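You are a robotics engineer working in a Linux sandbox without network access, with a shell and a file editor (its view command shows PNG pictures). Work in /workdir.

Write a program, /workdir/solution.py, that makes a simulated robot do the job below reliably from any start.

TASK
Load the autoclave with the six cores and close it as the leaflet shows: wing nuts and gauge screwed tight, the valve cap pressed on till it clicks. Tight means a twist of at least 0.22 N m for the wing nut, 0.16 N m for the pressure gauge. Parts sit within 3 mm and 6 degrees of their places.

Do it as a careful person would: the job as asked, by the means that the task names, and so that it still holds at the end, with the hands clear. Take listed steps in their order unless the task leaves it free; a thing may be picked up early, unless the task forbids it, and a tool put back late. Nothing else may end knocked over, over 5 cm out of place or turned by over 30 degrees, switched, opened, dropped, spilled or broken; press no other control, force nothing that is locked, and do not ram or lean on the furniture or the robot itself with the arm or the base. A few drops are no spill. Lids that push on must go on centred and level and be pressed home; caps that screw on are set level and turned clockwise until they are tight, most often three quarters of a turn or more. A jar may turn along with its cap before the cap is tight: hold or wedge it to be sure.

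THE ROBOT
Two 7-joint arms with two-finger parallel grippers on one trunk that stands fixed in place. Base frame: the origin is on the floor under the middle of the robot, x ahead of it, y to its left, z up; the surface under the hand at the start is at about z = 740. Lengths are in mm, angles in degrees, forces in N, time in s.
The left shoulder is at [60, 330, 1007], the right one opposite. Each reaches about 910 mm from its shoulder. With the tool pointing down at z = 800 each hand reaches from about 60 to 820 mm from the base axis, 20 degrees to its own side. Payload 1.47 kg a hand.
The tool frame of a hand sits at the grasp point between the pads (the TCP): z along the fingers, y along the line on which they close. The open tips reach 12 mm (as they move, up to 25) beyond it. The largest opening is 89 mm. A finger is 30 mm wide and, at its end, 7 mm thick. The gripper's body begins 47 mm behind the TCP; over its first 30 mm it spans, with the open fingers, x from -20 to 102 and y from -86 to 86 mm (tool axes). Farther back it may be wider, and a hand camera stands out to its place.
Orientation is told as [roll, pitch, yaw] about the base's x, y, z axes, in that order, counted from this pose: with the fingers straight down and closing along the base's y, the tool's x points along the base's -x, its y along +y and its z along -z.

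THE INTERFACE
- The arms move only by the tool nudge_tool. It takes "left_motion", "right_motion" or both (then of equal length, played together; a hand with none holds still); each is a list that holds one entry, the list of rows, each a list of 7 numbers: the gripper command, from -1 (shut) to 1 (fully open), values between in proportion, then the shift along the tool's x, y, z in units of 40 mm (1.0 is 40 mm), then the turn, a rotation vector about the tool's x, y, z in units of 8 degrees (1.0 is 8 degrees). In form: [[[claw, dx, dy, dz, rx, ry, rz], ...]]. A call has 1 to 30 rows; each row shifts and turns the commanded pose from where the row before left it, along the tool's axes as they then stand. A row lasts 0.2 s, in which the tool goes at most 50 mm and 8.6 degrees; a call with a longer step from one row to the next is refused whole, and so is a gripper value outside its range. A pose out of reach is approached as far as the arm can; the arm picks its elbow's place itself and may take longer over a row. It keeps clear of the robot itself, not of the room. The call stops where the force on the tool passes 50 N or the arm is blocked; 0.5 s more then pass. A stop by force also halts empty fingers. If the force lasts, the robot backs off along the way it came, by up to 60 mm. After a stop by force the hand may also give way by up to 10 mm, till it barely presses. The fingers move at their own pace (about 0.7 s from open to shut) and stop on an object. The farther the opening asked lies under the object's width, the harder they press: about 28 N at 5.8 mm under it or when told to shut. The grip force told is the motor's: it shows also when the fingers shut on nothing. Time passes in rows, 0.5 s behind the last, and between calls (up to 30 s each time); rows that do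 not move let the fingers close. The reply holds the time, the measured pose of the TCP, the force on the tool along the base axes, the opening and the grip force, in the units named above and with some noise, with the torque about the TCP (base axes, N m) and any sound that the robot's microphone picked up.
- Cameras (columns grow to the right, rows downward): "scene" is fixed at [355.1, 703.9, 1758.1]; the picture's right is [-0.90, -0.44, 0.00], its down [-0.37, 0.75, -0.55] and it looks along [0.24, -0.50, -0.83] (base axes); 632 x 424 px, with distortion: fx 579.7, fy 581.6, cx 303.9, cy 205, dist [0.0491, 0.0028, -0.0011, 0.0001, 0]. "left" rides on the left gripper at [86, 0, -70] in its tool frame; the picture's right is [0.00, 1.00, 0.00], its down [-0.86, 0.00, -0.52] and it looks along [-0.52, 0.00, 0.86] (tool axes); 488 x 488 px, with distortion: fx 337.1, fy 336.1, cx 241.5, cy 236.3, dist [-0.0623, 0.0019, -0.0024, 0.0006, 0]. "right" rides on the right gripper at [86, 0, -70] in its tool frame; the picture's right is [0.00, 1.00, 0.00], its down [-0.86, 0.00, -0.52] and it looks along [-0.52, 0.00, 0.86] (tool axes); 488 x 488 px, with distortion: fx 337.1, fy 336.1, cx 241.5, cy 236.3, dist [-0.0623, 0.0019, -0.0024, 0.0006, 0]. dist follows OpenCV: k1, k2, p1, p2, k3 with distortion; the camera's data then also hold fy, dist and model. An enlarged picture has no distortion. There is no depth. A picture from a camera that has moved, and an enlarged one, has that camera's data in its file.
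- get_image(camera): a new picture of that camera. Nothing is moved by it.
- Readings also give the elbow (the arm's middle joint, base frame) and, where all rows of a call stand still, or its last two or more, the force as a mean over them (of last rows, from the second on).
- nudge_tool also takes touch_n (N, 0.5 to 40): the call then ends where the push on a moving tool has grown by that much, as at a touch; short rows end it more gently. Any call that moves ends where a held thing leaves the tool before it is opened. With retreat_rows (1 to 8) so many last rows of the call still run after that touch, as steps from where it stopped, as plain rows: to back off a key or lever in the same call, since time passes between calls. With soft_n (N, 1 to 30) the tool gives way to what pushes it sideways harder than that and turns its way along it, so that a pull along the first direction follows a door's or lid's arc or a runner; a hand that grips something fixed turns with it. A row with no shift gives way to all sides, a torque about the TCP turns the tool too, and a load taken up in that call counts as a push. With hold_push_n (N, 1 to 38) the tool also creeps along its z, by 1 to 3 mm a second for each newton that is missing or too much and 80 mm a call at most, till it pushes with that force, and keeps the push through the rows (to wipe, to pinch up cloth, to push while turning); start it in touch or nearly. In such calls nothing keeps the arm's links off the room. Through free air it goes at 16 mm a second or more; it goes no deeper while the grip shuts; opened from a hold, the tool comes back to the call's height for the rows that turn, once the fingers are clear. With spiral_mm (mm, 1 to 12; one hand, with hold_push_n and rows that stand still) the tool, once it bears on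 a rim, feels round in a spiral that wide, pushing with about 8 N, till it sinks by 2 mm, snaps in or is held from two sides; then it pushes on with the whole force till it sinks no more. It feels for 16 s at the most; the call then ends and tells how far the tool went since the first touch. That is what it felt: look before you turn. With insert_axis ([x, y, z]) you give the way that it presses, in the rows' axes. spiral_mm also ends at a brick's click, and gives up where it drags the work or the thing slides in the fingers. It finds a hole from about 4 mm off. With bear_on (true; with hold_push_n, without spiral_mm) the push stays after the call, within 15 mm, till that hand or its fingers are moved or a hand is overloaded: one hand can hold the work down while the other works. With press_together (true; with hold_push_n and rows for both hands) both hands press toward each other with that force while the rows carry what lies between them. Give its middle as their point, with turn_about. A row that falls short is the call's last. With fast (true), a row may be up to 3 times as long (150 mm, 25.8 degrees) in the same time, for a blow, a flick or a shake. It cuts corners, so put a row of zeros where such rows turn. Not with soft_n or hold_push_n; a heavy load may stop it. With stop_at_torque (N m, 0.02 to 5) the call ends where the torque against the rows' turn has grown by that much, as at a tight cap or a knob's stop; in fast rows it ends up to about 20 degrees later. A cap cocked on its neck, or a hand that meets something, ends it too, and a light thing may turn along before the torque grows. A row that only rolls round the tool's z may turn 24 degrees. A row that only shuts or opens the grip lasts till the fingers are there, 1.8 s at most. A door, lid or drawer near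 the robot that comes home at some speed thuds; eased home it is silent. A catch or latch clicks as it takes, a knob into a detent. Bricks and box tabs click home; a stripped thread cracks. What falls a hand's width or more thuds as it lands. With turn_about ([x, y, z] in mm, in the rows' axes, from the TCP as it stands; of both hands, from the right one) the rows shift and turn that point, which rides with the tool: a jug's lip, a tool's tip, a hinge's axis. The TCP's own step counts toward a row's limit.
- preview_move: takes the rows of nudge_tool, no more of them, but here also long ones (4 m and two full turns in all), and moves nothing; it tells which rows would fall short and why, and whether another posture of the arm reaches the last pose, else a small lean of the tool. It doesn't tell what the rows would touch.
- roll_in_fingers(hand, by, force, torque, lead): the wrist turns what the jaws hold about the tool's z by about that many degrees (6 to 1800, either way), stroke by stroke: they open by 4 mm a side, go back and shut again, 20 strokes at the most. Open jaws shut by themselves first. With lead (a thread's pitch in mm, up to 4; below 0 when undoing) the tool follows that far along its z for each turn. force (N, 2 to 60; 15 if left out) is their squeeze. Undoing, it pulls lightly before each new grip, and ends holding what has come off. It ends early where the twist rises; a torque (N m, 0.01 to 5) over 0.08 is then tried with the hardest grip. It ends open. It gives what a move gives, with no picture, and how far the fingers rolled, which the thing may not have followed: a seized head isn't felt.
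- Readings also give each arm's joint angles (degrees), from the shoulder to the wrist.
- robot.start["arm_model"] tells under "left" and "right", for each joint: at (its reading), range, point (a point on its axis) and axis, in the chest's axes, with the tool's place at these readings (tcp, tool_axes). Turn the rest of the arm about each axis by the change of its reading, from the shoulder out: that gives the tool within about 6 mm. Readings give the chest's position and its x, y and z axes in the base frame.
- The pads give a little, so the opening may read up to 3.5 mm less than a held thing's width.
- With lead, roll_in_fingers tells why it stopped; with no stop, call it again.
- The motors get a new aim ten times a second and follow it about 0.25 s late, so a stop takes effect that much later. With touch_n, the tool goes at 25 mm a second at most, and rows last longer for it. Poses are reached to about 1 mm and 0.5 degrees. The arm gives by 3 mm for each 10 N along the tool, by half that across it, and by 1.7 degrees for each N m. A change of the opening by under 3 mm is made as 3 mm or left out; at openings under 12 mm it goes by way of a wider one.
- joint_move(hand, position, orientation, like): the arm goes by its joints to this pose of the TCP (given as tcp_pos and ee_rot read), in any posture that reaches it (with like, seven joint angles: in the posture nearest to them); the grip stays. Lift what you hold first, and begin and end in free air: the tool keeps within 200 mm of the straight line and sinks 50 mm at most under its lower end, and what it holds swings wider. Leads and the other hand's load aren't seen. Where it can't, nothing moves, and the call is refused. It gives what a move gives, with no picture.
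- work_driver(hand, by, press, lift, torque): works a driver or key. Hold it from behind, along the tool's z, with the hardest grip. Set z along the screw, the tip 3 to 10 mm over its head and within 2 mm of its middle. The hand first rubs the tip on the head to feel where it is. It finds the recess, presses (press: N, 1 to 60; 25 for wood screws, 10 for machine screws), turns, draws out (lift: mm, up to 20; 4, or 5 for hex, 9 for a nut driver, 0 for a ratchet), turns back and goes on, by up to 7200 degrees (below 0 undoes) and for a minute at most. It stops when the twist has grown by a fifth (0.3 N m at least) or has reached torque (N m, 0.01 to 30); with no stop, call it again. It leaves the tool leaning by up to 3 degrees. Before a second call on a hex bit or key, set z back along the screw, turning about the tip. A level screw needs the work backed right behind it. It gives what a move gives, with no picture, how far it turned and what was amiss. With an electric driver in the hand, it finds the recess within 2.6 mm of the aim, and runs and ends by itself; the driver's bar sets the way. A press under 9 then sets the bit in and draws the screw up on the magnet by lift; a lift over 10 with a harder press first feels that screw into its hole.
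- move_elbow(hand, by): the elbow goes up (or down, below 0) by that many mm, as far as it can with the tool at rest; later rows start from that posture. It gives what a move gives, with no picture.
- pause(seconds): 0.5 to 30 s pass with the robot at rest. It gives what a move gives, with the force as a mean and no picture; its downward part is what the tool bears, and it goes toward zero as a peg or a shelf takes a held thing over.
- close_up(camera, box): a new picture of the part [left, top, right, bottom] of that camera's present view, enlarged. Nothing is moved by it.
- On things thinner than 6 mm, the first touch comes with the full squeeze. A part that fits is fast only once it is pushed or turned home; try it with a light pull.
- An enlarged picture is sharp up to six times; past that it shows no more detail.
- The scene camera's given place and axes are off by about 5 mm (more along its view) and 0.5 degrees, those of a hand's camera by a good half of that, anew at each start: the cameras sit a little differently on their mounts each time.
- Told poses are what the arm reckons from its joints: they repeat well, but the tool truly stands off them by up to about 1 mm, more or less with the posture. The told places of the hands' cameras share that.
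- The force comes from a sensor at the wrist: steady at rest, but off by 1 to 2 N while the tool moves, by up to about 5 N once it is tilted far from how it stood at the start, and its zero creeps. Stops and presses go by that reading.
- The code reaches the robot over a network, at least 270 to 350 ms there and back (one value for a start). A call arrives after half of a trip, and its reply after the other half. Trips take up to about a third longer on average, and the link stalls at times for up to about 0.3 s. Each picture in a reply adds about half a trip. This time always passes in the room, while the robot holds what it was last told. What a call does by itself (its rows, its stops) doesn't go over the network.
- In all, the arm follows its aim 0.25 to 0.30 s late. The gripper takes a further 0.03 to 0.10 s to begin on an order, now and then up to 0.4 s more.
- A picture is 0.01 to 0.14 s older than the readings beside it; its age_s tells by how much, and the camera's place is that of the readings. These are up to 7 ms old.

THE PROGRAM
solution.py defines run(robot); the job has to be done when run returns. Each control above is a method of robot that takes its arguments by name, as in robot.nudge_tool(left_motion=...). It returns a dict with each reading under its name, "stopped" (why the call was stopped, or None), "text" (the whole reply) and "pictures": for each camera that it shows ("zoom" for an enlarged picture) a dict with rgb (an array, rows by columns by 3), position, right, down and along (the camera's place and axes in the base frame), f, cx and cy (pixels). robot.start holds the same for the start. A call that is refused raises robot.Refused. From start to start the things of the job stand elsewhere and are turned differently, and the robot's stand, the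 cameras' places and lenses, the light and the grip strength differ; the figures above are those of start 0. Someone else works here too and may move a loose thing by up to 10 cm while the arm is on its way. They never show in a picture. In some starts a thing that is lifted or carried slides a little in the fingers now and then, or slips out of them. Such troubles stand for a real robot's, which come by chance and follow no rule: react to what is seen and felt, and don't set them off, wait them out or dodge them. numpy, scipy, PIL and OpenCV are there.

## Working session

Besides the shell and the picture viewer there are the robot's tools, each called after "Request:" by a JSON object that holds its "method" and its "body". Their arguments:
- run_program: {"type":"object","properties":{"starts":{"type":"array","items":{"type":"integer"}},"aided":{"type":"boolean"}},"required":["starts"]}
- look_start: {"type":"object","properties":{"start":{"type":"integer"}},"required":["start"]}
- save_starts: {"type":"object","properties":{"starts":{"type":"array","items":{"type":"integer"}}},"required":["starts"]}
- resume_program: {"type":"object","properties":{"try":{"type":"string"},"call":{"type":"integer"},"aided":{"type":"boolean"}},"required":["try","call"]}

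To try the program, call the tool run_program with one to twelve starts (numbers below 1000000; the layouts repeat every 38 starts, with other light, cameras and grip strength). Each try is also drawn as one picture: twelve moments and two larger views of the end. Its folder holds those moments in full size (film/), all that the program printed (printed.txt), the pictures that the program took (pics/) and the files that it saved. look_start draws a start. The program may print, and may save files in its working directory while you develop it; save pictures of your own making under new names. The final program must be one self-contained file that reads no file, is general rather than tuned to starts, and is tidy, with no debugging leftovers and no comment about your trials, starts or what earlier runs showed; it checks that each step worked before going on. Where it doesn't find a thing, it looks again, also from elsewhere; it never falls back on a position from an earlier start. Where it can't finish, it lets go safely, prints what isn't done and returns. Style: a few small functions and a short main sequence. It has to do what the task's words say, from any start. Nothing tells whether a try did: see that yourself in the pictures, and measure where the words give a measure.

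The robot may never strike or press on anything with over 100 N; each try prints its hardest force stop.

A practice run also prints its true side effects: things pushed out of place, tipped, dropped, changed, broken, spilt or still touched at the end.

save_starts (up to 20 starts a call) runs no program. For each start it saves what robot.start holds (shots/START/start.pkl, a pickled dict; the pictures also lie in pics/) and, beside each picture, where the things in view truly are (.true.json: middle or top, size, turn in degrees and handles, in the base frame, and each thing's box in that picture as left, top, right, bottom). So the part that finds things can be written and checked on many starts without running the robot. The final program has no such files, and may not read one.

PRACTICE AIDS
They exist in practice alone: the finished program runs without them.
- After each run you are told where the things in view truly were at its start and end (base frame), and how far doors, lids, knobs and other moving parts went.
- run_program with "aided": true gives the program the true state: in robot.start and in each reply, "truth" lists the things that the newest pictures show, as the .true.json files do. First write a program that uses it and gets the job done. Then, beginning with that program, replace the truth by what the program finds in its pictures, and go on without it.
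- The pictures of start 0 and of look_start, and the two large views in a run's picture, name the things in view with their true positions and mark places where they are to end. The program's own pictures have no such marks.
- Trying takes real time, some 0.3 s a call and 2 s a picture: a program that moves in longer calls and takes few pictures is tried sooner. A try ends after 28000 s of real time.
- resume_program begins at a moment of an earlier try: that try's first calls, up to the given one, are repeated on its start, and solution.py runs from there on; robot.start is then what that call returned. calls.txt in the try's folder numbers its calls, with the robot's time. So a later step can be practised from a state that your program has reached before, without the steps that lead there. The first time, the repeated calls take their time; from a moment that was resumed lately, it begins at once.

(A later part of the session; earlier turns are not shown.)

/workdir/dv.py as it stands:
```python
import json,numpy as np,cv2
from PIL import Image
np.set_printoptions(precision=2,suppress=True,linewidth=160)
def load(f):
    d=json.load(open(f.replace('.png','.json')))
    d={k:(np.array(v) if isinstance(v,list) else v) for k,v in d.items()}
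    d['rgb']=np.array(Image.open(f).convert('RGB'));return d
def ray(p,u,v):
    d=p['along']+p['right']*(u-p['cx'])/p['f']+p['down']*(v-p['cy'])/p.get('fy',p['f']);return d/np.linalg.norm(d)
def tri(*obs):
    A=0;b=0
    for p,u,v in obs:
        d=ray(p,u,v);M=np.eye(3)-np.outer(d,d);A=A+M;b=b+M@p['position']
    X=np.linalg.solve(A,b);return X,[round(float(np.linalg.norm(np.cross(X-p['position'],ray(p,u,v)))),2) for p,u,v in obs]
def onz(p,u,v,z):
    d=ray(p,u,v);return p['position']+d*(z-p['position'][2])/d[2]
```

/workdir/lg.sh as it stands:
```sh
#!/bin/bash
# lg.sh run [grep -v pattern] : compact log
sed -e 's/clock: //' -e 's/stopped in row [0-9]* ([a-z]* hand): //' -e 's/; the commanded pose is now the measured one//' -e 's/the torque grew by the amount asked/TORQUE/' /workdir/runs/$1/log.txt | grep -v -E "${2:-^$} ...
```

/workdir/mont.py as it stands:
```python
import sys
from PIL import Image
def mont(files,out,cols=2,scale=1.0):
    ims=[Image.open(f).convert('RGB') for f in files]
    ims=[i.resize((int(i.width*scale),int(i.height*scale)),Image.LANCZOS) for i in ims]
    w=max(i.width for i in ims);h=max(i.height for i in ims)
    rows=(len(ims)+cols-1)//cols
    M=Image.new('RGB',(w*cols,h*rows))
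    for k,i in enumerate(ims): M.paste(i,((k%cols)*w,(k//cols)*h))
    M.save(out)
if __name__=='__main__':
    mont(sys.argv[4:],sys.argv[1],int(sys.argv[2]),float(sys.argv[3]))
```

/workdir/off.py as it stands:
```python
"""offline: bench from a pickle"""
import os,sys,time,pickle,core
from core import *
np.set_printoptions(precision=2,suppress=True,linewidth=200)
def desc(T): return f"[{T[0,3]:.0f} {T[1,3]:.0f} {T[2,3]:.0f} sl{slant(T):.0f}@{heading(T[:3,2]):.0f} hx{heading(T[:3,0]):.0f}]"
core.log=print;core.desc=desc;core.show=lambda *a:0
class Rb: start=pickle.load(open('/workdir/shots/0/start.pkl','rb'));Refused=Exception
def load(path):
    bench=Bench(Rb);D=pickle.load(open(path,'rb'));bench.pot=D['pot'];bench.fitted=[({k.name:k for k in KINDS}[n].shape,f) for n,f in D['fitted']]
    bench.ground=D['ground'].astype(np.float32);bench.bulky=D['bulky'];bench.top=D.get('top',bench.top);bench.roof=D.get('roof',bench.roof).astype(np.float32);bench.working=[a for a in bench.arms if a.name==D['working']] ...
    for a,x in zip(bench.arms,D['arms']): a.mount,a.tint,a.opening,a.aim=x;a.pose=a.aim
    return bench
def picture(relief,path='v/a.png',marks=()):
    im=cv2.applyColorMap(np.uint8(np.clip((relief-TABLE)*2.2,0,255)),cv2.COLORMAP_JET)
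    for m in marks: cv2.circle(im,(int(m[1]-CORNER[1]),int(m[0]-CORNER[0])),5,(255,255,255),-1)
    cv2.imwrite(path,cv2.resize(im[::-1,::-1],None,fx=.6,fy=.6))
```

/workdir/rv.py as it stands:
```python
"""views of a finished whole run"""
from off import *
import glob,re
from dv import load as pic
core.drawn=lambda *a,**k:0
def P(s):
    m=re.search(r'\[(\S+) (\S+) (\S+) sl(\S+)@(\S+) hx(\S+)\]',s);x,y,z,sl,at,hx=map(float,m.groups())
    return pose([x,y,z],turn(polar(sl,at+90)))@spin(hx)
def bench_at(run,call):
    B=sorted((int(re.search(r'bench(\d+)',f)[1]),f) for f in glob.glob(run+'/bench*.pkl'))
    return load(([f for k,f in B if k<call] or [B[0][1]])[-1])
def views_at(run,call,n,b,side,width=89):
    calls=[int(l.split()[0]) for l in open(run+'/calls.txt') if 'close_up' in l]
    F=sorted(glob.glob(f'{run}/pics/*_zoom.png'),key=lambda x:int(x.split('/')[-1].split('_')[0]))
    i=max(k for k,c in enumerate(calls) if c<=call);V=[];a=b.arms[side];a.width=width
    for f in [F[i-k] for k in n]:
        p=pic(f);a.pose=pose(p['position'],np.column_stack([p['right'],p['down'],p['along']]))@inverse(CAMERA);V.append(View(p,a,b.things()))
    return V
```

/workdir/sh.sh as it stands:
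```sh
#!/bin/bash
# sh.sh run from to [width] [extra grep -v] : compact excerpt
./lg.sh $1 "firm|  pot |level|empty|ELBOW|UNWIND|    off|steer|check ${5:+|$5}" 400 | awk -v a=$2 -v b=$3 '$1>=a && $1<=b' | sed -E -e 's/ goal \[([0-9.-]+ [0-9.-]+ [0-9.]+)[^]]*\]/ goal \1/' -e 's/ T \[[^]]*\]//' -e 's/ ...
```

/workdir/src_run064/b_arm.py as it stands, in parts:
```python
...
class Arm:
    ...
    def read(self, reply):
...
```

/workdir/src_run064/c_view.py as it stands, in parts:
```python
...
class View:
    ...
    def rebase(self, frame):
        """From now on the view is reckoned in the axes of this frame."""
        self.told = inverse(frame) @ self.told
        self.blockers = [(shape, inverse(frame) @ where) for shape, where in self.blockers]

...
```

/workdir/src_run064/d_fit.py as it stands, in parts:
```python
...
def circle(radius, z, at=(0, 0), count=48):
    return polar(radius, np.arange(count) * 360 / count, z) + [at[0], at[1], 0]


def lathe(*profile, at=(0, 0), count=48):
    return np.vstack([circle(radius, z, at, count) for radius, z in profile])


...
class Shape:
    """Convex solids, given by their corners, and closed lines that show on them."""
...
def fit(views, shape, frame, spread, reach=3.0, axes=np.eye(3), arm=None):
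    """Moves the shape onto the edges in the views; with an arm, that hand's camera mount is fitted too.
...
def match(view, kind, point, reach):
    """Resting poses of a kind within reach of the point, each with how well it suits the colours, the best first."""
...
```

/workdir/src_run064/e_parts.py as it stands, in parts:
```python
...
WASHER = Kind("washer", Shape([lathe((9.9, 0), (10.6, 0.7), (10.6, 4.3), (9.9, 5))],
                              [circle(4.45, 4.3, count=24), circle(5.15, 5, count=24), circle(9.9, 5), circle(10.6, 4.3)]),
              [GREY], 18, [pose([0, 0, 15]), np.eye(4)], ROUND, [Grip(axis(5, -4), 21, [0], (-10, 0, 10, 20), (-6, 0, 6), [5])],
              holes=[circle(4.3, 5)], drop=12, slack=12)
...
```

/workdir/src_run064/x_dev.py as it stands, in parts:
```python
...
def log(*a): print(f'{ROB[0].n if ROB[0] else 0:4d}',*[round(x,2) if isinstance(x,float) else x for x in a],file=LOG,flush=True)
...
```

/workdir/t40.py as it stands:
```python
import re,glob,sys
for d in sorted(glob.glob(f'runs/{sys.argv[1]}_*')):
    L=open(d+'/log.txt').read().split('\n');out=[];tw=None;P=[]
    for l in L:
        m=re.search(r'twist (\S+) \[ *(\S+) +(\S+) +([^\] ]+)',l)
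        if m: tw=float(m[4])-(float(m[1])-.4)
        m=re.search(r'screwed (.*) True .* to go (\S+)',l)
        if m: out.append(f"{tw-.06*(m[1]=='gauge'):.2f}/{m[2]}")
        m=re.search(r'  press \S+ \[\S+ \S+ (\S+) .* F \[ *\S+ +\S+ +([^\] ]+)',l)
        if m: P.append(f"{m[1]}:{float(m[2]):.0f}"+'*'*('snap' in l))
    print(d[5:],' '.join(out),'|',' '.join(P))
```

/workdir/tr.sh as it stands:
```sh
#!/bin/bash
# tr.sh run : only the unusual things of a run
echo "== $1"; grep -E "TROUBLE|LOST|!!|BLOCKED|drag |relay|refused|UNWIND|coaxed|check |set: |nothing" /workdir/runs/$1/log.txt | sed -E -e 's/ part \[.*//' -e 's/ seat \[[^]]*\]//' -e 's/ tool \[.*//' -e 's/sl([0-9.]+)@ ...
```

```bash
cd /workdir && R=runs/064_start205; python3 mont.py v/a.png 3 0.62 $R/0627_check0_washer.jpg $R/0627_check1_washer.jpg $R/0661_check0_washer.jpg $R/0661_check1_washer.jpg $R/0716_check0_washer.jpg $R/0716_check1_washer.jpg; awk '$1>=613 && $1<=662' $R/log.txt | grep -v "    off\|ELBOW" | cut -c1-260
```

```text
 613     miss [-0.16  0.52 10.23]
 613   set: rise 5.4 gap 5.2 part [600.5 12.2 859.3 sl0.1@25 hx-80.0] goal [600.6 12.5 854.0 sl0.1@166 hx-79.9] left [600.4 19.2 879.4 sl178.7@177 hx99.7] err [0. 0. 0.] w 19.6 F [0.3 0.5 1.1] T [-0.21 -0.03  0.  ] clock: 1193.1 stopped in row 3 (left hand): T
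 614     steer [ 0.14  0.22 -0.3 ]
 622   pot [647.4 59.6 840.2 sl0.1@166 hx0.1] 0.86
 627   pot [647.7 59.6 840.1 sl0.1@-175 hx0.1] 0.91
 627     level [-47.4 -46.1 14.5 sl0.2@-174 hx-7.2] 0.53 loose [0.62, 0.63, 0.63, 0.63, 0.63, 0.62, 0.63, 0.61, 0.62, 0.63, 0.62, 0.62]
 627   check washer [-47.3 -46.3 14.5 sl9.4@121 hx-1.7] seat [-46.7 -46.7 14.0 sl0.0@0 hx0.0] 0.63
 627 TROUBLE the washer lies where no hand can take it
 634   pot [647.0 59.8 840.2 sl0.1@-173 hx0.1] 0.89
 639   pot [647.6 59.6 840.0 sl0.1@-162 hx0.1] 0.92
 639     level [-47.3 -46.0 14.7 sl0.1@-39 hx1.4] 0.49 loose [0.62, 0.63, 0.63, 0.63, 0.63, 0.63, 0.62, 0.62, 0.62, 0.62, 0.63, 0.62]
 639   check washer [-47.2 -46.3 14.6 sl9.5@121 hx1.9] seat [-46.7 -46.7 14.0 sl0.0@0 hx0.0] 0.63
 639 TROUBLE the washer lies where no hand can take it
 646   pot [647.0 59.7 840.1 sl0.1@-159 hx0.1] 0.87
 650   pot [647.6 59.6 840.0 sl0.1@-154 hx0.1] 0.91
 650     level [-47.3 -46.1 14.8 sl0.1@-144 hx-5.7] 0.53 loose [0.62, 0.62, 0.62, 0.62, 0.63, 0.62, 0.62, 0.62, 0.63, 0.63, 0.62, 0.62]
 650   check washer [-47.2 -46.3 14.7 sl9.1@124 hx-8.4] seat [-46.7 -46.7 14.0 sl0.0@0 hx0.0] 0.63
 650 TROUBLE the washer lies where no hand can take it
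 657   pot [647.4 59.8 840.4 sl0.1@-153 hx0.1] 0.87
 661   pot [647.6 59.5 840.0 sl0.2@-149 hx0.1] 0.92
 661     level [-47.4 -46.1 14.5 sl0.1@-177 hx-8.2] 0.56 loose [0.53, 0.54, 0.56, 0.63, 0.63, 0.59, 0.62, 0.56, 0.56, 0.63, 0.63, 0.5]
 661   check washer [-47.4 -46.1 14.5 sl0.1@-177 hx-8.2] seat [-46.7 -46.7 14.0 sl0.0@0 hx0.0] 0.56
```

View /workdir/v/a.png

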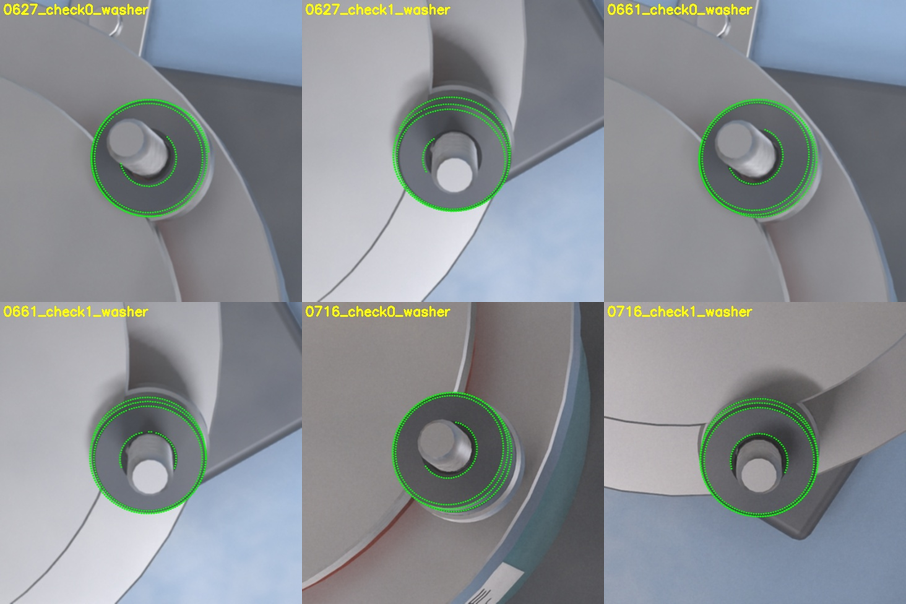

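```bash
cd /workdir && R=runs/064_start205; ./sh.sh 064_start205 841 1200 170 "miss|shut|in hand|hover" | head -70; grep "check washer" $R/log.txt | awk '$1>840 && $1<1200' | cut -c1-120
```

```text
 841 set: rise 5.0 gap 4.5 part [600.2 12.0 858.4 sl0.1@-169 hx-177.6] goal 600.8 12.6 853.9 left [595.1 12.2 879.3 sl179.8@-178 hx2.2] w 20.6 F [0.3 1.1 0.5] 1639.2 TOUC
 855 plan washer right cost 1.8 of 24 direct tool [594.5 12.5 880.2 sl180.0@0 hx-0.5] in part [6.0 0.0 21.0 sl180.0@0 hx180.0]
 876 set: rise 4.9 gap 5.0 part [600.9 12.5 858.8 sl0.4@-121 hx-115.4] goal 601.5 12.9 853.7 right [598.4 7.9 879.6 sl179.5@43 hx64.6] w 20.6 F [-0.1 1.1 0.7] 1703.7 TOUC
 896 plan washer left cost 1.82 of 24 direct tool [600.1 18.0 879.9 sl180.0@0 hx102.2] in part [-6.0 0.0 21.0 sl180.0@0 hx-180.0]
 917 set: rise 4.8 gap 4.7 part [601.2 12.5 858.5 sl0.4@-87 hx28.1] goal 600.9 12.5 853.8 left [596.1 10.2 879.5 sl179.7@28 hx-152.0] w 20.6 F [0.3 1.4 1.2] 1776.8 TOUCH
 938 plan washer right cost 1.83 of 24 direct tool [594.1 12.3 880.4 sl180.0@0 hx-2.6] in part [6.0 0.0 20.9 sl180.0@0 hx-180.0]
 959 set: rise 4.4 gap 2.9 part [601.5 12.1 856.9 sl0.4@-173 hx-17.2] goal 600.7 13.1 854.1 right [607.1 10.5 878.3 sl179.6@46 hx163.0] w 20.3 F [-0.3 0.4 1.2] 1855.5 TOU
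 978 inspect washer [648.67 167.25 742.5 ] score 0.3 [523.7 149.2 740.0 sl0.0@0 hx0.0]
 981 inspect washer [523.67 149.25 742.5 ] score 0.39 [406.7 237.2 755.0 sl0.0@0 hx0.0]
 984 fit [402.9 236.1 742.2 sl0.0@-162 hx-6.1] 0.11
 989 inspect washer [638.23 -40.13 757.5 ] nothing
 992 inspect washer [ 753.74 -241.35 742.5 ] nothing
 995 inspect washer [438.8 -3.05 740. ] nothing
1001 inspect washer [ 432.44 -171.16 740. ] nothing
1005 inspect washer [ 807.85 -346.07 740. ] nothing
1011 fallen washer [-21.9 -9.4 15.9 sl1.3@140 hx-1.9] 0.75 0 0 [1.35]
1011 FALLEN washer [-21.9 -9.4 15.9 sl1.3@140 hx-1.9] 0.75 0 0 0
1011 plan washer left cost 2.13 of 4 relay [570.0 220.0 740.0 sl0.0@0 hx0.0] tool [620.7 48.6 880.1 sl180.0@0 hx12.8] in part [6.0 0.0 24.5 sl180.0@0 hx-180.0]
1029 set: rise 0.8 gap 1.2 part [570.9 220.1 741.2 sl0.4@-165 hx60.1] goal 570.0 220.0 740.0 left [574.0 226.1 766.0 sl179.0@-19 hx-119.9] w 20.3 F [0.1 0.9 0.2] 2003.3 T
1036 inspect washer [570. 220. 742.5] score 0.47 [572.0 221.0 740.0 sl0.0@0 hx0.0]
1040 fit [570.6 220.9 739.8 sl0.1@162 hx-1.6] 0.9
1040 shove washer 12.97 left [590.2 209.6 765.9 sl180.0@0 hx60.0] [-64.95 37.5 0. ] 2.8 0
1047 shoved left [525.3 247.7 765.7 sl179.7@15 hx60.0] err [ 0.06 0.59 -0.24] w 0.0 F [-0.1 1. 0.2] 2071.5
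1054 inspect washer [518.66 250.91 742.29] score 0.49 [511.7 254.9 740.0 sl0.0@0 hx0.0]
1057 fit [510.2 255.2 739.5 sl0.1@-111 hx-1.3] 0.9
1057 shove washer 13.0 left [510.2 232.6 765.9 sl180.0@0 hx-0.0] [ 0. 75. 0.] 2.53 0
1064 shoved left [511.1 308.1 766.3 sl179.8@90 hx0.0] err [0.93 0.49 0.36] w 0.0 F [-0.2 0.9 0.2] 2135.6
1071 inspect washer [510.17 315.21 742.02] score 0.49 [513.2 323.2 740.0 sl0.0@0 hx0.0]
1074 fit [512.2 324.4 739.8 sl0.1@-77 hx0.4] 0.91
1074 shove washer 13.23 left [512.2 301.8 765.9 sl180.0@0 hx-0.0] [ 0. 75. 0.] 2.82 0
1081 shoved left [511.4 376.4 765.0 sl179.7@0 hx0.3] err [-0.76 -0.35 -0.94] w 0.0 F [-0.1 0.9 -0.3] 2193.0
1088 inspect washer [512.16 384.35 742.31] score 0.51 [512.2 391.4 740.0 sl0.0@0 hx0.0]
1091 fit [511.8 392.6 740.1 sl0.1@-143 hx-0.0] 0.91
1091 shove washer 12.92 left [511.8 415.2 765.9 sl180.0@0 hx-0.0] [ -0. -75. 0.] 3.1 0
1098 shoved left [512.7 340.9 765.6 sl179.9@-90 hx-0.1] err [ 0.89 0.74 -0.34] w 0.0 F [0.1 1.2 0.4] 2249.7
1105 inspect washer [511.81 332.56 742.58] score 0.49 [512.8 324.6 740.0 sl0.0@0 hx0.0]
1108 fit [512.4 324.4 740.0 sl0.0@-128 hx-0.4] 0.9
1108 shove washer 13.2 left [512.4 301.8 765.9 sl180.0@0 hx-0.0] [ 0. 75. 0.] 2.97 0
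1114 shoved left [512.2 376.6 765.5 sl179.8@-153 hx0.3] err [-0.18 -0.19 -0.44] w 0.0 F [0.2 1. 0.3] 2305.2
1121 inspect washer [512.38 384.39 742.46] score 0.52 [513.4 391.4 740.0 sl0.0@0 hx0.0]
1124 fit [512.9 392.5 740.2 sl0.1@-168 hx0.5] 0.92
1124 shove washer 12.95 left [512.9 415.1 765.9 sl180.0@0 hx-0.0] [ -0. -75. 0.] 3.16 0
1131 shoved left [513.2 339.3 764.8 sl179.8@-180 hx0.1] err [ 0.31 -0.76 -1.14] w 0.0 F [0.2 0.8 0.5] 2361.4
1138 inspect washer [512.89 332.46 742.65] score 0.49 [513.9 323.5 740.0 sl0.0@0 hx0.0]
1141 fit [513.1 322.8 739.8 sl0.1@-84 hx-0.8] 0.9
1141 shove washer 13.25 left [513.1 300.2 765.9 sl180.0@0 hx-0.0] [ 0. 75. 0.] 2.84 0
1148 shoved left [513.0 374.7 765.8 sl179.5@37 hx-0.0] err [-0.07 -0.49 -0.14] w 0.0 F [0.2 0.9 0.4] 2417.8
1155 inspect washer [513.07 382.79 742.32] score 0.5 [514.1 389.8 740.0 sl0.0@0 hx0.0]
1158 fit [513.7 391.0 739.4 sl0.1@-74 hx-0.9] 0.92
1158 shove washer 20.04 left [513.7 413.6 765.9 sl180.0@0 hx-0.0] [ -0. -75. 0.] -25.0 0
1164 shoved left [513.5 339.4 764.4 sl179.8@90 hx-0.0] err [0.2 0.5 0. ] w 0.0 F [-0.6 3.1 3.9] 2470.9
1171 inspect washer [513.67 330.96 741.92] score 0.49 [513.7 323.0 740.0 sl0.0@0 hx0.0]
1174 fit [512.7 323.1 740.2 sl0.1@158 hx0.2] 0.89
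1174 shove washer 13.14 left [512.7 300.5 765.9 sl180.0@0 hx-0.0] [ 0. 75. 0.] 3.18 0
1181 shoved left [512.6 375.6 765.4 sl179.7@-108 hx0.1] err [-0.08 0.1 -0.54] w 0.0 F [0.2 1.3 0.4] 2526.7
1185 TROUBLE the washer does not go into its place
1199 inspect washer [512.2 368.9 837.5] score 0.52 [513.2 389.9 740.0 sl0.0@0 hx0.0]
 855   check washer [-47.0 -46.8 19.4 sl0.2@171 hx-0.7] seat [-46.7 -46.7 14.0 sl0.0@0 hx0.0] 0.66
 896   check washer [-46.5 -47.5 19.5 sl0.1@-161 hx-2.4] seat [-46.7 -46.7 14.0 sl0.0@0 hx0.0] 0.92
 938   check washer [-47.6 -47.1 19.6 sl0.3@172 hx-2.8] seat [-46.7 -46.7 14.0 sl0.0@0 hx0.0] 0.66
 973   check washer [-46.5 -47.6 14.4 sl0.1@-50 hx-0.6] seat [-46.7 -46.7 14.0 sl0.0@0 hx0.0] 0.9
1196   check washer [46.8 -45.8 12.7 sl11.6@-29 hx4.2] seat [46.7 -46.7 14.0 sl0.0@0 hx0.0] 0.42
```

```bash
cd /workdir && for r in runs/064_* runs/060_* runs/059_*; do echo -n "$r: "; grep -B1 "check washer" $r/log.txt | awk '/level/{l=$8} /check washer/{printf "%s%s(%s) ", (l!=""?l"/":""), $NF, $7; l=""}' | sed 's/@[-0-9]*//g' | cut -c1-150; echo; done | grep -v '^$'
```

```text
runs/064_start191: 0.87/0.87(sl0.1) 0.89/0.89(sl0.1) 0.74/0.74(sl0.1) 0.77/0.77(sl0.1) 
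runs/064_start193: 0.83/0.83(sl0.2) 0.86/0.86(sl0.1) 0.78/0.78(sl0.1) 0.69/0.69(sl0.2) 
runs/064_start195: 0.88/0.88(sl0.0) 0.86/0.86(sl0.1) 0.71/0.71(sl0.0) 0.84/0.84(sl0.1) 
runs/064_start197: 0.66/0.66(sl0.0) 0.77/0.77(sl0.1) 0.8/0.8(sl0.1) 0.68/0.68(sl0.2) 
runs/064_start199: 0.84/0.84(sl0.1) 0.68/0.68(sl0.2) 0.82/0.82(sl0.1) 0.83/0.83(sl0.0) 
runs/064_start201: 0.89/0.89(sl0.0) 0.87/0.87(sl0.3) 0.8/0.8(sl0.0) 0.76/0.76(sl0.1) 
runs/064_start203: 
runs/064_start205: 0.82/0.82(sl0.2) 0.8/0.8(sl0.1) 0.53/0.63(sl9.4) 0.49/0.63(sl9.5) 0.53/0.63(sl9.1) 0.56/0.56(sl0.1) 0.89/0.89(sl0.1) 0.67/0.67(sl0.5) 0.85/0.85(sl0.1)
runs/064_start207: 0.72/0.72(sl0.0) 0.78/0.78(sl0.3) 0.73/0.73(sl0.1) 0.88/0.88(sl0.1) 
runs/064_start209: 0.8/0.8(sl0.1) 0.72/0.72(sl0.1) 0.77/0.77(sl0.1) 0.74/0.74(sl0.1) 
runs/064_start212: 0.67/0.67(sl0.0) 0.76/0.76(sl0.0) 0.76/0.76(sl0.2) 0.81/0.81(sl0.2) 
runs/064_start215: 0.8/0.8(sl0.1) 0.81/0.81(sl0.1) 0.61/0.61(sl0.4) 0.78/0.78(sl0.1) 
runs/060_start116: 0.85/0.85(sl0.1) 0.72/0.72(sl0.1) 0.9(sl0.0) 0.87/0.87(sl0.0) 
runs/060_start122: 0.76/0.76(sl0.1) 0.9(sl0.2) 0.78/0.78(sl0.2) 0.78/0.78(sl0.1) 
runs/060_start131: 0.72/0.72(sl0.1) 0.76/0.76(sl0.1) 0.57/0.57(sl0.2) 0.8/0.8(sl0.2) 
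runs/060_start132: 0.88/0.88(sl0.0) 0.83/0.83(sl0.1) 0.83/0.83(sl0.0) 0.89/0.89(sl0.1) 
runs/060_start20: 0.8/0.8(sl0.1) 0.91(sl0.1) 0.74/0.74(sl0.1) 0.78/0.78(sl0.1) 
runs/060_start21: 0.92(sl0.2) 0.89/0.89(sl0.1) 0.77/0.77(sl0.2) 0.81/0.81(sl0.1) 
runs/060_start22: 0.84/0.84(sl0.0) 0.86/0.86(sl0.1) 0.65/0.65(sl0.2) 0.77/0.77(sl0.1) 
runs/060_start23: 0.84/0.84(sl0.1) 0.62/0.62(sl0.1) 0.84/0.84(sl0.0) 0.89/0.89(sl0.1) 
runs/060_start24: 0.76/0.76(sl0.1) 0.75/0.75(sl0.1) 0.83/0.83(sl0.1) 0.78/0.78(sl0.0) 
runs/060_start25: 0.85/0.85(sl0.0) 0.75/0.75(sl0.2) 0.62/0.62(sl0.0) 0.83/0.83(sl0.0) 
runs/060_start26: 0.69/0.69(sl0.1) 0.86/0.86(sl0.0) 0.8/0.8(sl0.1) 0.68/0.68(sl0.2) 
runs/060_start27: 0.74/0.74(sl0.1) 0.92(sl0.1) 0.72/0.72(sl0.2) 0.82/0.82(sl0.1) 
runs/059_start123: 0.84/0.84(sl0.1) 0.67/0.67(sl0.3) 0.86/0.86(sl0.0) 0.87/0.87(sl0.1) 
runs/059_start78: 0.76/0.76(sl0.3) 0.77/0.77(sl0.0) 0.83/0.83(sl0.1) 0.88/0.88(sl0.1) 
runs/059_start81: 0.25/0.42(sl18.7) 0.71/0.71(sl0.0) 0.79/0.79(sl0.2) 0.85/0.85(sl0.1) 0.85/0.85(sl0.0) 
runs/059_start83: 0.82/0.82(sl0.1) 0.83/0.83(sl0.1) 0.84/0.84(sl0.1) 0.86/0.86(sl0.1) 
runs/059_start84: 0.77/0.77(sl0.1) 0.84/0.84(sl0.1) 0.6/0.6(sl0.1) 0.65/0.65(sl0.2) 
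runs/059_start86: 0.83/0.83(sl0.1) 0.9/0.9(sl0.1) 0.86/0.86(sl0.0) 0.86/0.86(sl0.1) 
runs/059_start90: 0.83/0.83(sl0.1) 0.84/0.84(sl0.1) 0.84/0.84(sl0.1) 0.83/0.83(sl0.0) 
runs/059_start91: 0.87/0.87(sl0.1) 0.84/0.84(sl0.2) 0.69/0.69(sl0.1) 0.76/0.76(sl0.0) 
runs/059_start92: 0.88/0.88(sl0.1) 0.79/0.79(sl0.1) 0.57/0.57(sl0.1) 0.65/0.65(sl0.2) 
runs/059_start93: 0.83/0.83(sl0.2) 0.84/0.84(sl0.3) 0.87/0.87(sl0.0) 0.74/0.74(sl0.1) 
runs/059_start94: 0.84/0.84(sl0.0) 0.89/0.89(sl0.1) 0.66/0.66(sl0.2) 0.91(sl0.1) 
runs/059_start95: 0.93(sl0.2) 0.91(sl0.1) 0.84/0.84(sl0.1) 0.71/0.71(sl0.2) 
```

```bash
cd /workdir && for d in src_run033 src_run041 src_run050 src_run059 src; do echo $d; grep -h -A3 "^WASHER" $d/e_parts.py | tail -2; grep -h "def __init__(self, line" $d/e_parts.py; grep -h "bite = grip\|usable = (bite\|sunk = np" $d/h_handle.py; done; grep -l "shove washer" runs/*/log.txt; grep "plan washer" runs/0[3-6]*/log.txt | awk '{for(i=1;i<=NF;i++) if($i=="tool") z=$(i+3); if (z<772) print}' | cut -c1-200
```

```text
src_run033
              holes=[circle(4.3, 5)], drop=12)
NUT = Kind("wing nut", Shape([lathe((7.4, 0), (8, 0.6), (8, 11.4), (7.4, 12), count=32)]
    def __init__(self, line, width, yaws, tilts, shifts, depths, axes=np.eye(3)):
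        bite = grip.bite(np.linalg.inv(parts) @ tools)
src_run041
              [GREY], 18, [pose([0, 0, 15]), np.eye(4)], ROUND, [Grip(axis(5, -4), 21, [0], (-10, 0, 10, 20), (-6, 0, 6), [5])],
              holes=[circle(4.3, 5)], drop=12, slack=12)
    def __init__(self, line, width, yaws, tilts, shifts, depths, axes=np.eye(3), least=0.35, shallow=False):
        sunk = np.where(tight > TABLE, tight, TABLE - 3) if grip.shallow else tight
        bite = grip.bite(np.linalg.inv(parts) @ raised(tools, 2.5 * grip.shallow))
src_run050
              [GREY], 18, [pose([0, 0, 15]), np.eye(4)], ROUND, [Grip(axis(5, -4), 21, [0], (-10, 0, 10, 20), (-6, 0, 6), [5])],
              holes=[circle(4.3, 5)], drop=12, slack=12)
    def __init__(self, line, width, yaws, tilts, shifts, depths, axes=np.eye(3), least=0.35, shallow=False):
        sunk = np.where(tight > TABLE, tight, TABLE - 3) if grip.shallow else tight
        bite = grip.bite(np.linalg.inv(parts) @ raised(tools, 2.5 * grip.shallow))
        usable = (bite > grip.least) & (np.abs(tools[:, 2, 1]) < 0.4)
src_run059
              [GREY], 18, [pose([0, 0, 15]), np.eye(4)], ROUND, [Grip(axis(5, -4), 21, [0], (-10, 0, 10, 20), (-6, 0, 6), [5])],
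              holes=[circle(4.3, 5)], drop=12, slack=12)
    def __init__(self, line, width, yaws, tilts, shifts, depths, axes=np.eye(3), least=0.35, shallow=False):
        sunk = np.where(tight > TABLE, tight, TABLE - 3) if grip.shallow else tight
        bite = grip.bite(np.linalg.inv(parts) @ raised(tools, 2.5 * grip.shallow))
        usable = (bite > grip.least) & (np.abs(tools[:, 2, 1]) < 0.4)
src
              [GREY], 18, [pose([0, 0, 15]), np.eye(4)], ROUND, [Grip(axis(5, -4), 21, [0], (-10, 0, 10, 20), (-6, 0, 6), [5])],
              holes=[circle(4.3, 5)], drop=12, slack=12)
    def __init__(self, line, width, yaws, tilts, shifts, depths, axes=np.eye(3), least=0.35, shallow=False):
        sunk = np.where(tight > TABLE, tight, TABLE - 3) if grip.shallow else tight
        bite = grip.bite(np.linalg.inv(parts) @ raised(tools, 2.5 * grip.shallow))
        usable = (bite > grip.least) & (np.abs(tools[:, 2, 1]) < 0.4)
runs/064_start205/log.txt
```

```bash
cd /workdir && grep -h -B1 "check washer" runs/064_start205/log.txt | grep level | awk '$1>1190{print $1,$3,$4,$5,$8}' | tr '\n' ';'; echo; cat > t43.py <<'E'
from rv import *
import json,multiprocessing as mp
def cases(kindname,runs):
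    out=[]
    for run in runs:
        L=open(run+'/log.txt').read().split('\n');pots=[]
        for l in L:
            if re.match(r'\s*\d+   pot \[',l): pots.append(P(l))
            if f'check {kindname} [' in l: out.append((run,int(l.split()[0]),pots[-2:],P(l),P(l.split('seat')[1]),float(l.split()[-1])))
    return out
def views(case):
    run,call,pots,fr,seat,sh=case;b=bench_at(run,call)
    cl=[l for l in open(run+'/calls.txt') if int(l.split()[0])==call][0]
    side=0 if 'left' in cl else 1
    V=[]
    for n,p in zip((3,1),pots):
        b.pot=p;v=views_at(run,call,[n],b,side)[0];v.rebase(p);V.append(v)
    return V
S={'old':WASHER.shape,
   'top':Shape([lathe((10.6,0),(10.6,4.3),(9.9,5))],[circle(5.15,5,count=24),circle(9.9,5)]),
   'one':Shape([lathe((10.3,0),(10.3,4.7))],[circle(10.3,4.7)]),
   'thin':Shape([lathe((10.6,3.8),(10.6,4.3),(9.9,5))],[]),
   }
def job(c):
    V=views(c);seat=c[4]
    r=[fit(V,s,seat,(3,3,3,.3,.3,12),5) for s in S.values()]
    return c[0][5:],c[1],c[5],[(round(float(x[1]),2),round(float(x[0][2,3]),1)) for x in r]
if __name__=='__main__':
    core.log=lambda *a:0
    C=cases('washer',sorted(glob.glob('runs/064_*')+glob.glob('runs/060_*')+glob.glob('runs/059_*')))
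    C=[c for c in C if c[5]<0.72]
    with mp.Pool(6) as p:
        for r in p.map(job,C): print(*r)
E
nproc; head -3 runs/064_start205/calls.txt; grep close_up runs/064_start205/calls.txt | head -2; time python3 t43.py
```

```text
1196 [49.6 -47.1 18.9 0.24;1382 [49.5 -47.2 19.2 0.27;1569 [46.7 -46.7 14.0 0.0;1759 [46.7 -46.7 14.0 0.0;1943 [46.7 -46.7 14.0 0.0;2120 [46.7 -46.7 14.0 0.0;2303 [46.7 -46.7 14.0 0.0;2488 [46.7 -46.7 14.0 0.0;2665 [47.0 -46.1 11.5 0.32;2843 [47.0 -46.1 11.8 0.34;
2
1 3.7 s joint_move
2 7.5 s joint_move
3 8.6 s nudge_tool
4 8.9 s close_up
7 12.8 s close_up
059_start123 605 0.67 [(0.35, 15.2), (0.36, 15.5), (0.48, 16.4), (0.59, 16.2)]
059_start81 712 0.42 [(0.34, 10.0), (0.33, 10.1), (0.0, 14.0), (0.0, 14.0)]
059_start81 746 0.71 [(0.65, 14.0), (0.65, 14.3), (0.59, 14.4), (0.75, 14.0)]
059_start84 625 0.6 [(0.34, 19.8), (0.35, 18.6), (0.32, 19.7), (0.35, 19.0)]
059_start84 670 0.65 [(0.67, 14.3), (0.61, 14.7), (0.61, 14.6), (0.71, 14.0)]
059_start91 712 0.69 [(0.27, 12.1), (0.29, 12.7), (0.29, 13.3), (0.3, 15.2)]
059_start92 623 0.57 [(0.73, 9.6), (0.46, 10.1), (0.73, 10.0), (0.63, 10.8)]
059_start92 661 0.65 [(0.63, 13.6), (0.67, 13.9), (0.6, 13.8), (0.65, 13.2)]
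059_start94 632 0.66 [(0.62, 7.0), (0.59, 9.2), (0.55, 12.0), (0.63, 12.9)]
059_start95 728 0.71 [(0.67, 13.9), (0.69, 14.3), (0.55, 14.3), (0.74, 13.7)]
060_start131 624 0.57 [(0.46, 11.7), (0.46, 11.8), (0.54, 12.1), (0.57, 11.1)]
060_start22 636 0.65 [(0.72, 14.6), (0.58, 15.0), (0.56, 14.8), (0.64, 14.5)]
060_start23 570 0.62 [(0.65, 13.5), (0.52, 13.8), (0.57, 13.9), (0.68, 13.5)]
060_start25 700 0.62 [(0.59, 11.5), (0.63, 11.8), (0.67, 11.5), (0.74, 11.3)]
060_start26 600 0.69 [(0.59, 14.2), (0.48, 14.5), (0.56, 14.5), (0.62, 14.2)]
060_start26 717 0.68 [(0.73, 13.8), (0.7, 14.1), (0.57, 14.2), (0.78, 13.7)]
064_start193 864 0.69 [(0.69, 14.4), (0.67, 14.7), (0.56, 14.5), (0.7, 14.0)]
064_start195 610 0.71 [(0.5, 16.0), (0.47, 16.6), (0.62, 16.5), (0.55, 16.3)]
064_start197 669 0.66 [(0.67, 14.2), (0.64, 14.5), (0.57, 14.5), (0.66, 14.3)]
064_start197 800 0.68 [(0.55, 14.1), (0.5, 14.2), (0.6, 14.3), (0.53, 13.8)]
064_start199 613 0.68 [(0.2, 13.9), (0.22, 14.5), (0.23, 14.4), (0.19, 12.8)]
064_start205 627 0.63 [(0.55, 14.3), (0.56, 14.7), (0.69, 14.5), (0.6, 14.2)]
064_start205 639 0.63 [(0.62, 14.3), (0.55, 14.6), (0.64, 14.6), (0.62, 14.2)]
064_start205 650 0.63 [(0.56, 14.6), (0.49, 15.0), (0.64, 14.8), (0.58, 14.4)]
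064_start205 661 0.56 [(0.8, 14.2), (0.79, 14.2), (0.6, 14.7), (0.75, 14.2)]
064_start205 756 0.67 [(0.63, 19.3), (0.62, 19.6), (0.59, 19.5), (0.7, 18.3)]
064_start205 821 0.62 [(0.73, 19.5), (0.74, 19.5), (0.6, 19.8), (0.75, 18.7)]
064_start205 855 0.66 [(0.78, 19.2), (0.75, 19.3), (0.59, 19.6), (0.72, 18.5)]
064_start205 938 0.66 [(0.79, 19.3), (0.72, 19.4), (0.58, 19.7), (0.78, 18.5)]
064_start205 1196 0.42 [(0.0, 14.0), (0.26, 11.2), (0.0, 14.0), (0.0, 14.0)]
064_start205 1382 0.43 [(0.0, 14.0), (0.3, 10.3), (0.0, 14.0), (0.0, 14.0)]
064_start205 1569 0.43 [(0.32, 10.1), (0.31, 10.1), (0.0, 14.0), (0.0, 14.0)]
064_start205 1759 0.44 [(0.0, 14.0), (0.3, 10.1), (0.0, 14.0), (0.0, 14.0)]
064_start205 1943 0.42 [(0.0, 14.0), (0.32, 10.2), (0.0, 14.0), (0.0, 14.0)]
064_start205 2120 0.44 [(0.0, 14.0), (0.3, 10.1), (0.0, 14.0), (0.0, 14.0)]
064_start205 2303 0.4 [(0.0, 14.0), (0.0, 14.0), (0.0, 14.0), (0.0, 14.0)]
064_start205 2488 0.44 [(0.0, 14.0), (0.31, 10.1), (0.0, 14.0), (0.0, 14.0)]
064_start205 2665 0.41 [(0.0, 14.0), (0.31, 10.1), (0.0, 14.0), (0.0, 14.0)]
064_start205 2843 0.45 [(0.32, 10.3), (0.33, 10.4), (0.0, 14.0), (0.0, 14.0)]
064_start212 577 0.67 [(0.68, 14.2), (0.7, 14.6), (0.57, 14.5), (0.69, 14.2)]
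064_start215 602 0.61 [(0.4, 20.8), (0.41, 21.4), (0.46, 20.6), (0.54, 19.9)]
real	0m18.129s
user	0m34.135s
sys	0m0.768s
```

```bash
cd /workdir && for r in runs/05[09]_* runs/06[04]_*; do awk '/ plan /{k=$3} /held thing left the tool/ && /!!/{print k}' $r/log.txt; done | sort | uniq -c; R=runs/064_start203; python3 mont.py v/a.png 3 0.62 $R/0297_hand_core.jpg $R/0318_check0_core.jpg $R/0324_fallen_core.jpg $R/0361_check0_loadedcarrier.jpg $R/0367_fallen_core.jpg $R/0415_check0_core.jpg
```

```text
     14 core
      6 gauge
      1 lid
      5 seal
      5 shelf
      3 valve
     16 wing
```

View /workdir/v/a.png

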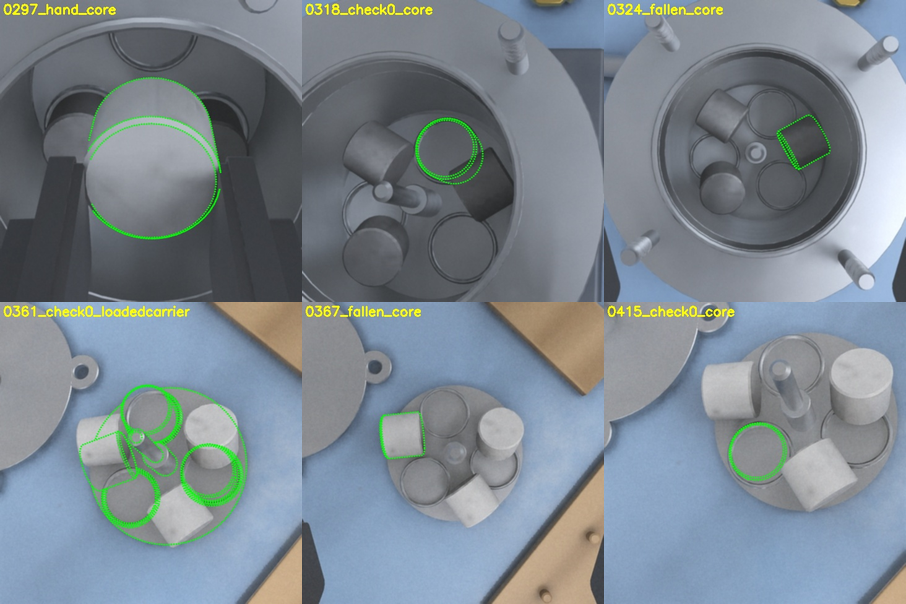

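```bash
cd /workdir && for s in 191 193 195 197 199 201 207 209 212 215; do ./tr.sh 064_start$s 110 | grep -v "UNWIND\|ELBOW\|relay\|check washer"; done; python3 t40.py 064 | cut -c1-200
```

```text
== 064_start191
  tries: 16.4 18.2 0.7
  tries: 1.5 1.4
  tries: 1.5 1.5
  tries: -0.4 -1.2
1446 !! heard: snap
== 064_start193
381 BLOCKED [ -1.1 34.7 35.2 85.1 -20.8 66.5 -56.8] left [612.8 69.1 909.4 sl179.6] clock: 732.7 stopped in ro
382 TROUBLE the hand's move was cut short
394 check core [-12.7 -25.4 -51.8 sl0.0] 0.49
406 inspect core [482.8 69. 754. ] nothing
409 inspect core [530.04 79.91 754. ] nothing
412 inspect core [670.2 52.1 754. ] nothing
425 inspect core [500.38 25.16 740. ] nothing
428 inspect core [470. 94. 740.] nothing
  tries: 1.5 0.0
560 inspect seal [688.8 14.57 740. ] nothing
563 inspect seal [505.21 22.95 740. ] nothing
568 inspect seal [744.96 -30. 740. ] nothing
573 inspect seal [461.12 87.27 740. ] nothing
578 inspect seal [ 706.15 -127.02 740. ] nothing
583 inspect seal [408.09 0.37 740. ] nothing
  tries: -2.4 -0.7
1387 TROUBLE the wing nut does not go into its place
1399 check wing nut [47.3 -44.8 23.5 sl0.4] 0.41
  tries: -0.3 4.4 4.3 -0.5
  tries: 10.7 0.2
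1847 !! heard: snap
== 064_start195
  tries: 0.7 0.6
919 refused [330.0 -480.0 1020.0 sl180.0] [ -32.6 -28.1 -20.8 139.6 -154.6 -49.4 109.6] it found no way there;
921 refused [330.0 -480.0 1020.0 sl180.0] [ -22.5 -30.2 -21. 136.5 -134. -18.1 99.7] it found no way there; no
923 refused [330.0 -480.0 1020.0 sl180.0] [ -57.2 -28.4 10.3 129.7 -119.5 -8.7 103.9] it found no way there; n
1153 inspect gauge [269.93 368.73 775.5 ] nothing
  tries: 0.9 -0.7
  tries: 10.7 0.5
1299 !! heard: snap
== 064_start197
223 BLOCKED [ -8.3 16.1 58.9 121.2 -27.4 44. 46.9] left [417.9 -47.3 893.4 sl169.5] clock: 422.5 stopped in ro
224 TROUBLE the hand's move was cut short
237 check core [-14.6 -24.4 -86.4 sl0.1] 0.48
  tries: 2.6 8.8
360 BLOCKED [ 22.2 25.6 31. 96.6 -14.6 62.1 41.9] right [442.0 96.2 909.9 sl179.9] clock: 715.2 stopped in row
361 TROUBLE the hand's move was cut short
392 BLOCKED [ 21. 27.3 33.8 98.8 -17.7 59. -11.1] right [432.0 104.4 888.5 sl179.6] clock: 799.4 stopped in ro
393 TROUBLE the hand's move was cut short
  tries: 16.4 18.2 18.6 3.2
1062 TROUBLE the wing nut has left the hand
1074 check wing nut [48.3 -49.9 25.5 sl0.0] 0.28
  tries: -0.2 -0.2
1320 inspect gauge [376.66 -89.97 775.5 ] nothing
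1325 inspect gauge [602.37 32.06 775.5 ] nothing
1333 inspect gauge [ 315.79 -599.61 775.5 ] nothing
1336 inspect gauge [ 723.97 -351.24 740. ] nothing
1507 !! heard: snap
== 064_start199
217 coaxed right [484.5 30.9 816.4 sl171.2] clock: 401.9
222 coaxed right [486.4 31.8 814.9 sl171.3] clock: 412.1
227 coaxed right [486.3 30.9 814.2 sl170.8] clock: 421.9
  tries: 7.1 7.3 0.1
  tries: 0.5 0.1
1325 !! heard: snap
== 064_start201
307 TROUBLE the jaws have missed the core
318 check core [28.3 -0.5 -52.0 sl0.0] 0.44
  tries: 17.8 17.2 18.0 18.1 5.2
  tries: -1.2 4.6 -0.9
  tries: 6.8 7.2 0.1
1070 inspect wing nut [ 823.71 -424.37 748. ] nothing
  tries: 0.4 -1.0
1466 !! heard: snap
== 064_start207
812 BLOCKED [ 43.5 7.9 -48.3 138.2 16.9 45.8 24.3] right [444.7 -344.9 809.3 sl170.0] clock: 1680.8 stopped in
813 TROUBLE the hand's move was cut short
824 check wing nut [-51.0 -46.0 21.5 sl0.1] 0.24
  tries: -0.4 -0.2
  tries: 5.9 6.6 6.3 6.9 7.1 5.9 5.7 6.9 6.6 7.2 7.0 5.7 0.5
  tries: -0.3 4.8 5.0 4.9 4.9 4.6 5.1 4.3 0.8
1461 !! heard: snap
== 064_start209
  tries: 0.5 9.4
  tries: 3.5 2.0 2.0
375 TROUBLE the core does not go down
388 check core [28.7 0.1 -51.8 sl0.0] 0.51
  tries: 1.2 1.9
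  tries: -2.0 -0.4
  tries: -0.4 1.3
1400 BLOCKED [ 22.2 70. -16.7 48.7 -12.6 35. 49.6] right [860.9 -173.7 799.7 sl144.3] clock: 3014.0 stopped in
1401 TROUBLE the hand's move was cut short
1412 check gauge [-2.2 -1.1 49.8 sl0.3] 0.23
  tries: -0.5 4.3 4.0 -0.3
  tries: 12.3 13.4 0.8
1620 !! heard: snap
== 064_start212
173 TROUBLE the jaws have missed the core
184 check core [-15.5 24.0 -87.5 sl0.1] 0.46
  tries: 16.6 3.0
  tries: 0.2 -0.1
  tries: -0.2 0.6
961 inspect wing nut [ 418.87 -189.66 748. ] nothing
  tries: 0.1 0.0
  tries: 0.9 4.2 3.9 -1.0
1486 !! heard: snap
== 064_start215
200 check core [-15.8 23.5 -76.8 sl0.1] 0.53
689 TROUBLE something is in the way of the wing nut
702 check wing nut [48.3 44.1 23.4 sl0.1] 0.23
  tries: -0.2 1.0
  tries: 7.6 7.3 0.3
  tries: -0.6 2.9 2.6 -0.4
  tries: 11.8 11.4 -0.0
1464 !! heard: snap
064_start191 0.41/0 0.67/0 0.44/0 0.42/0 0.53/0 | 911.6:3 911.5:6 911.4:9 910.5:11* 910.5:13 910.5:16 910.5:19
064_start193 0.41/0 0.46/0 0.41/0 0.41/0 0.51/0 | 911.1:6 911.0:9 909.9:11* 909.9:14 909.9:16 909.8:19
064_start195 0.41/0 0.52/0 0.46/0 0.42/0 0.54/0 | 912.2:4 912.2:8 912.1:12 912.1:15 912.1:19
064_start197 0.41/0 0.41/0 0.43/0 0.42/0 0.57/0 | 911.5:3 911.4:6 910.4:9* 910.4:11 910.4:14 910.3:18
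064_start199 0.43/0 0.47/0 0.41/0 0.40/0 0.49/0 | 911.9:5 911.7:9 910.7:12* 910.7:15 910.7:19
064_start201 0.43/0 0.47/0 0.44/0 0.41/0 0.49/0 | 911.5:3 911.4:6 911.3:8 910.1:10* 910.1:13 910.1:16 910.1:18
064_start203  | 
064_start205  | 
064_start207 0.40/0 0.62/0 0.46/0 0.41/0 0.49/0 | 910.7:3 910.6:6 910.5:9 909.8:11* 909.8:14 909.8:17
064_start209 0.44/0 0.59/0 0.40/0 0.41/0 0.54/0 | 912.1:3 912.0:6 911.9:9 911.2:11* 911.1:13 911.1:16 911.1:18
064_start212 0.42/0 0.51/0 0.41/0 0.41/0 0.53/0 | 911.3:3 911.2:6 910.1:8* 910.1:11 910.0:14 910.0:17
064_start215 0.42/0 0.47/0 0.41/0 0.53/0 0.54/0 | 911.9:3 911.8:7 911.6:10 910.7:12* 910.7:15 910.7:17
```

```bash
cd /workdir && for k in carrier shelf seal lid "wing nut" gauge "valve cap" core; do echo -n "$k: "; cat runs/059_*/log.txt runs/060_*/log.txt $(ls runs/064_*/log.txt | grep -v 203) | grep "check $k \[" | awk '{for(i=1;i<=NF;i++) if($i ~ /^sl/){s=$i;break}; sub(/@.*/,"",s); sub(/sl/,"",s); print $NF "(" s ")"}' | sort -n | awk '{a[NR]=$1} END{printf "n=%d ",NR; for(i=1;i<=NR&&i<=26;i++) printf "%s ",a[i]; print ""}'; done
```

```text
carrier: n=35 0.88(0.0) 0.89(0.1) 0.89(0.1) 0.9(0.2) 0.91(0.2) 0.91(0.2) 0.91(0.2) 0.92(0.0) 0.92(0.1) 0.92(0.1) 0.92(0.1) 0.92(0.1) 0.92(0.1) 0.92(0.1) 0.92(0.1) 0.93(0.0) 0.93(0.0) 0.93(0.1) 0.93(0.1) 0.93(0.1) 0.93(0.1) 0.93(0.1) 0.93(0.1) 0.93(0.2) 0.94(0.1) 0.94(0.1) 
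shelf: n=44 0.79(0.1) 0.79(0.1) 0.79(0.1) 0.81(0.1) 0.83(0.6) 0.84(0.0) 0.84(1.4) 0.85(0.6) 0.89(0.1) 0.89(0.2) 0.89(0.2) 0.89(0.3) 0.9(0.2) 0.9(0.4) 0.91(0.1) 0.91(0.1) 0.91(0.1) 0.91(0.3) 0.92(0.1) 0.92(0.1) 0.92(0.1) 0.92(0.1) 0.92(0.2) 0.92(0.2) 0.92(0.2) 0.92(0.2) 
seal: n=39 0.36(8.4) 0.37(8.5) 0.39(7.4) 0.41(11.2) 0.73(0.1) 0.75(0.1) 0.76(0.1) 0.77(0.1) 0.78(0.1) 0.78(0.2) 0.78(0.2) 0.79(0.2) 0.8(0.0) 0.8(0.1) 0.8(0.3) 0.81(0.1) 0.82(0.2) 0.82(0.2) 0.83(0.1) 0.83(0.1) 0.83(0.2) 0.83(0.4) 0.84(0.1) 0.84(0.2) 0.85(0.0) 0.85(0.1) 
lid: n=35 0.72(0.4) 0.72(0.5) 0.73(0.4) 0.74(0.5) 0.74(0.6) 0.74(0.7) 0.75(0.5) 0.75(0.5) 0.75(0.5) 0.75(0.6) 0.76(0.1) 0.76(0.3) 0.76(0.4) 0.76(0.4) 0.76(0.4) 0.76(0.5) 0.77(0.3) 0.77(0.4) 0.77(0.4) 0.77(0.4) 0.78(0.3) 0.78(0.3) 0.78(0.4) 0.78(0.4) 0.78(0.5) 0.78(0.5) 
wing nut: n=154 0.19(0.2) 0.2(0.1) 0.23(0.1) 0.24(0.1) 0.25(0.1) 0.25(0.1) 0.26(0.1) 0.26(0.4) 0.28(0.0) 0.28(0.1) 0.29(0.1) 0.29(0.1) 0.3(0.0) 0.32(0.1) 0.35(0.2) 0.37(0.2) 0.4(0.0) 0.41(0.4) 0.55(0.3) 0.6(0.5) 0.63(0.2) 0.64(0.4) 0.67(0.4) 0.68(0.1) 0.68(0.4) 0.69(0.1) 
gauge: n=41 0.18(0.3) 0.2(0.4) 0.21(0.1) 0.22(0.5) 0.23(0.3) 0.25(0.3) 0.28(0.2) 0.69(0.2) 0.7(0.2) 0.72(0.1) 0.73(0.5) 0.74(0.1) 0.74(0.3) 0.74(0.7) 0.77(0.3) 0.79(0.2) 0.8(0.3) 0.81(0.2) 0.82(0.3) 0.83(0.2) 0.83(0.2) 0.84(0.1) 0.84(0.1) 0.84(0.2) 0.85(0.1) 0.86(0.1) 
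valve cap: n=45 0.08(0.2) 0.13(0.1) 0.22(0.1) 0.23(0.2) 0.24(0.0) 0.25(0.1) 0.25(0.1) 0.25(0.1) 0.25(0.1) 0.26(0.1) 0.27(0.1) 0.27(0.1) 0.68(0.5) 0.69(0.3) 0.69(0.3) 0.72(0.2) 0.74(0.7) 0.76(0.3) 0.78(0.1) 0.78(0.6) 0.83(0.1) 0.83(0.2) 0.84(0.2) 0.85(0.2) 0.85(0.2) 0.85(0.3) 
core: n=235 0.44(0.0) 0.46(0.1) 0.46(0.1) 0.48(0.1) 0.49(0.0) 0.5(0.1) 0.5(0.1) 0.51(0.0) 0.51(0.1) 0.53(0.0) 0.53(0.1) 0.54(0.0) 0.55(0.0) 0.58(0.2) 0.59(0.0) 0.59(0.1) 0.61(0.0) 0.62(0.0) 0.67(0.3) 0.69(0.0) 0.69(0.1) 0.69(0.1) 0.69(9.4) 0.7(0.1) 0.71(0.1) 0.71(0.2) 
```

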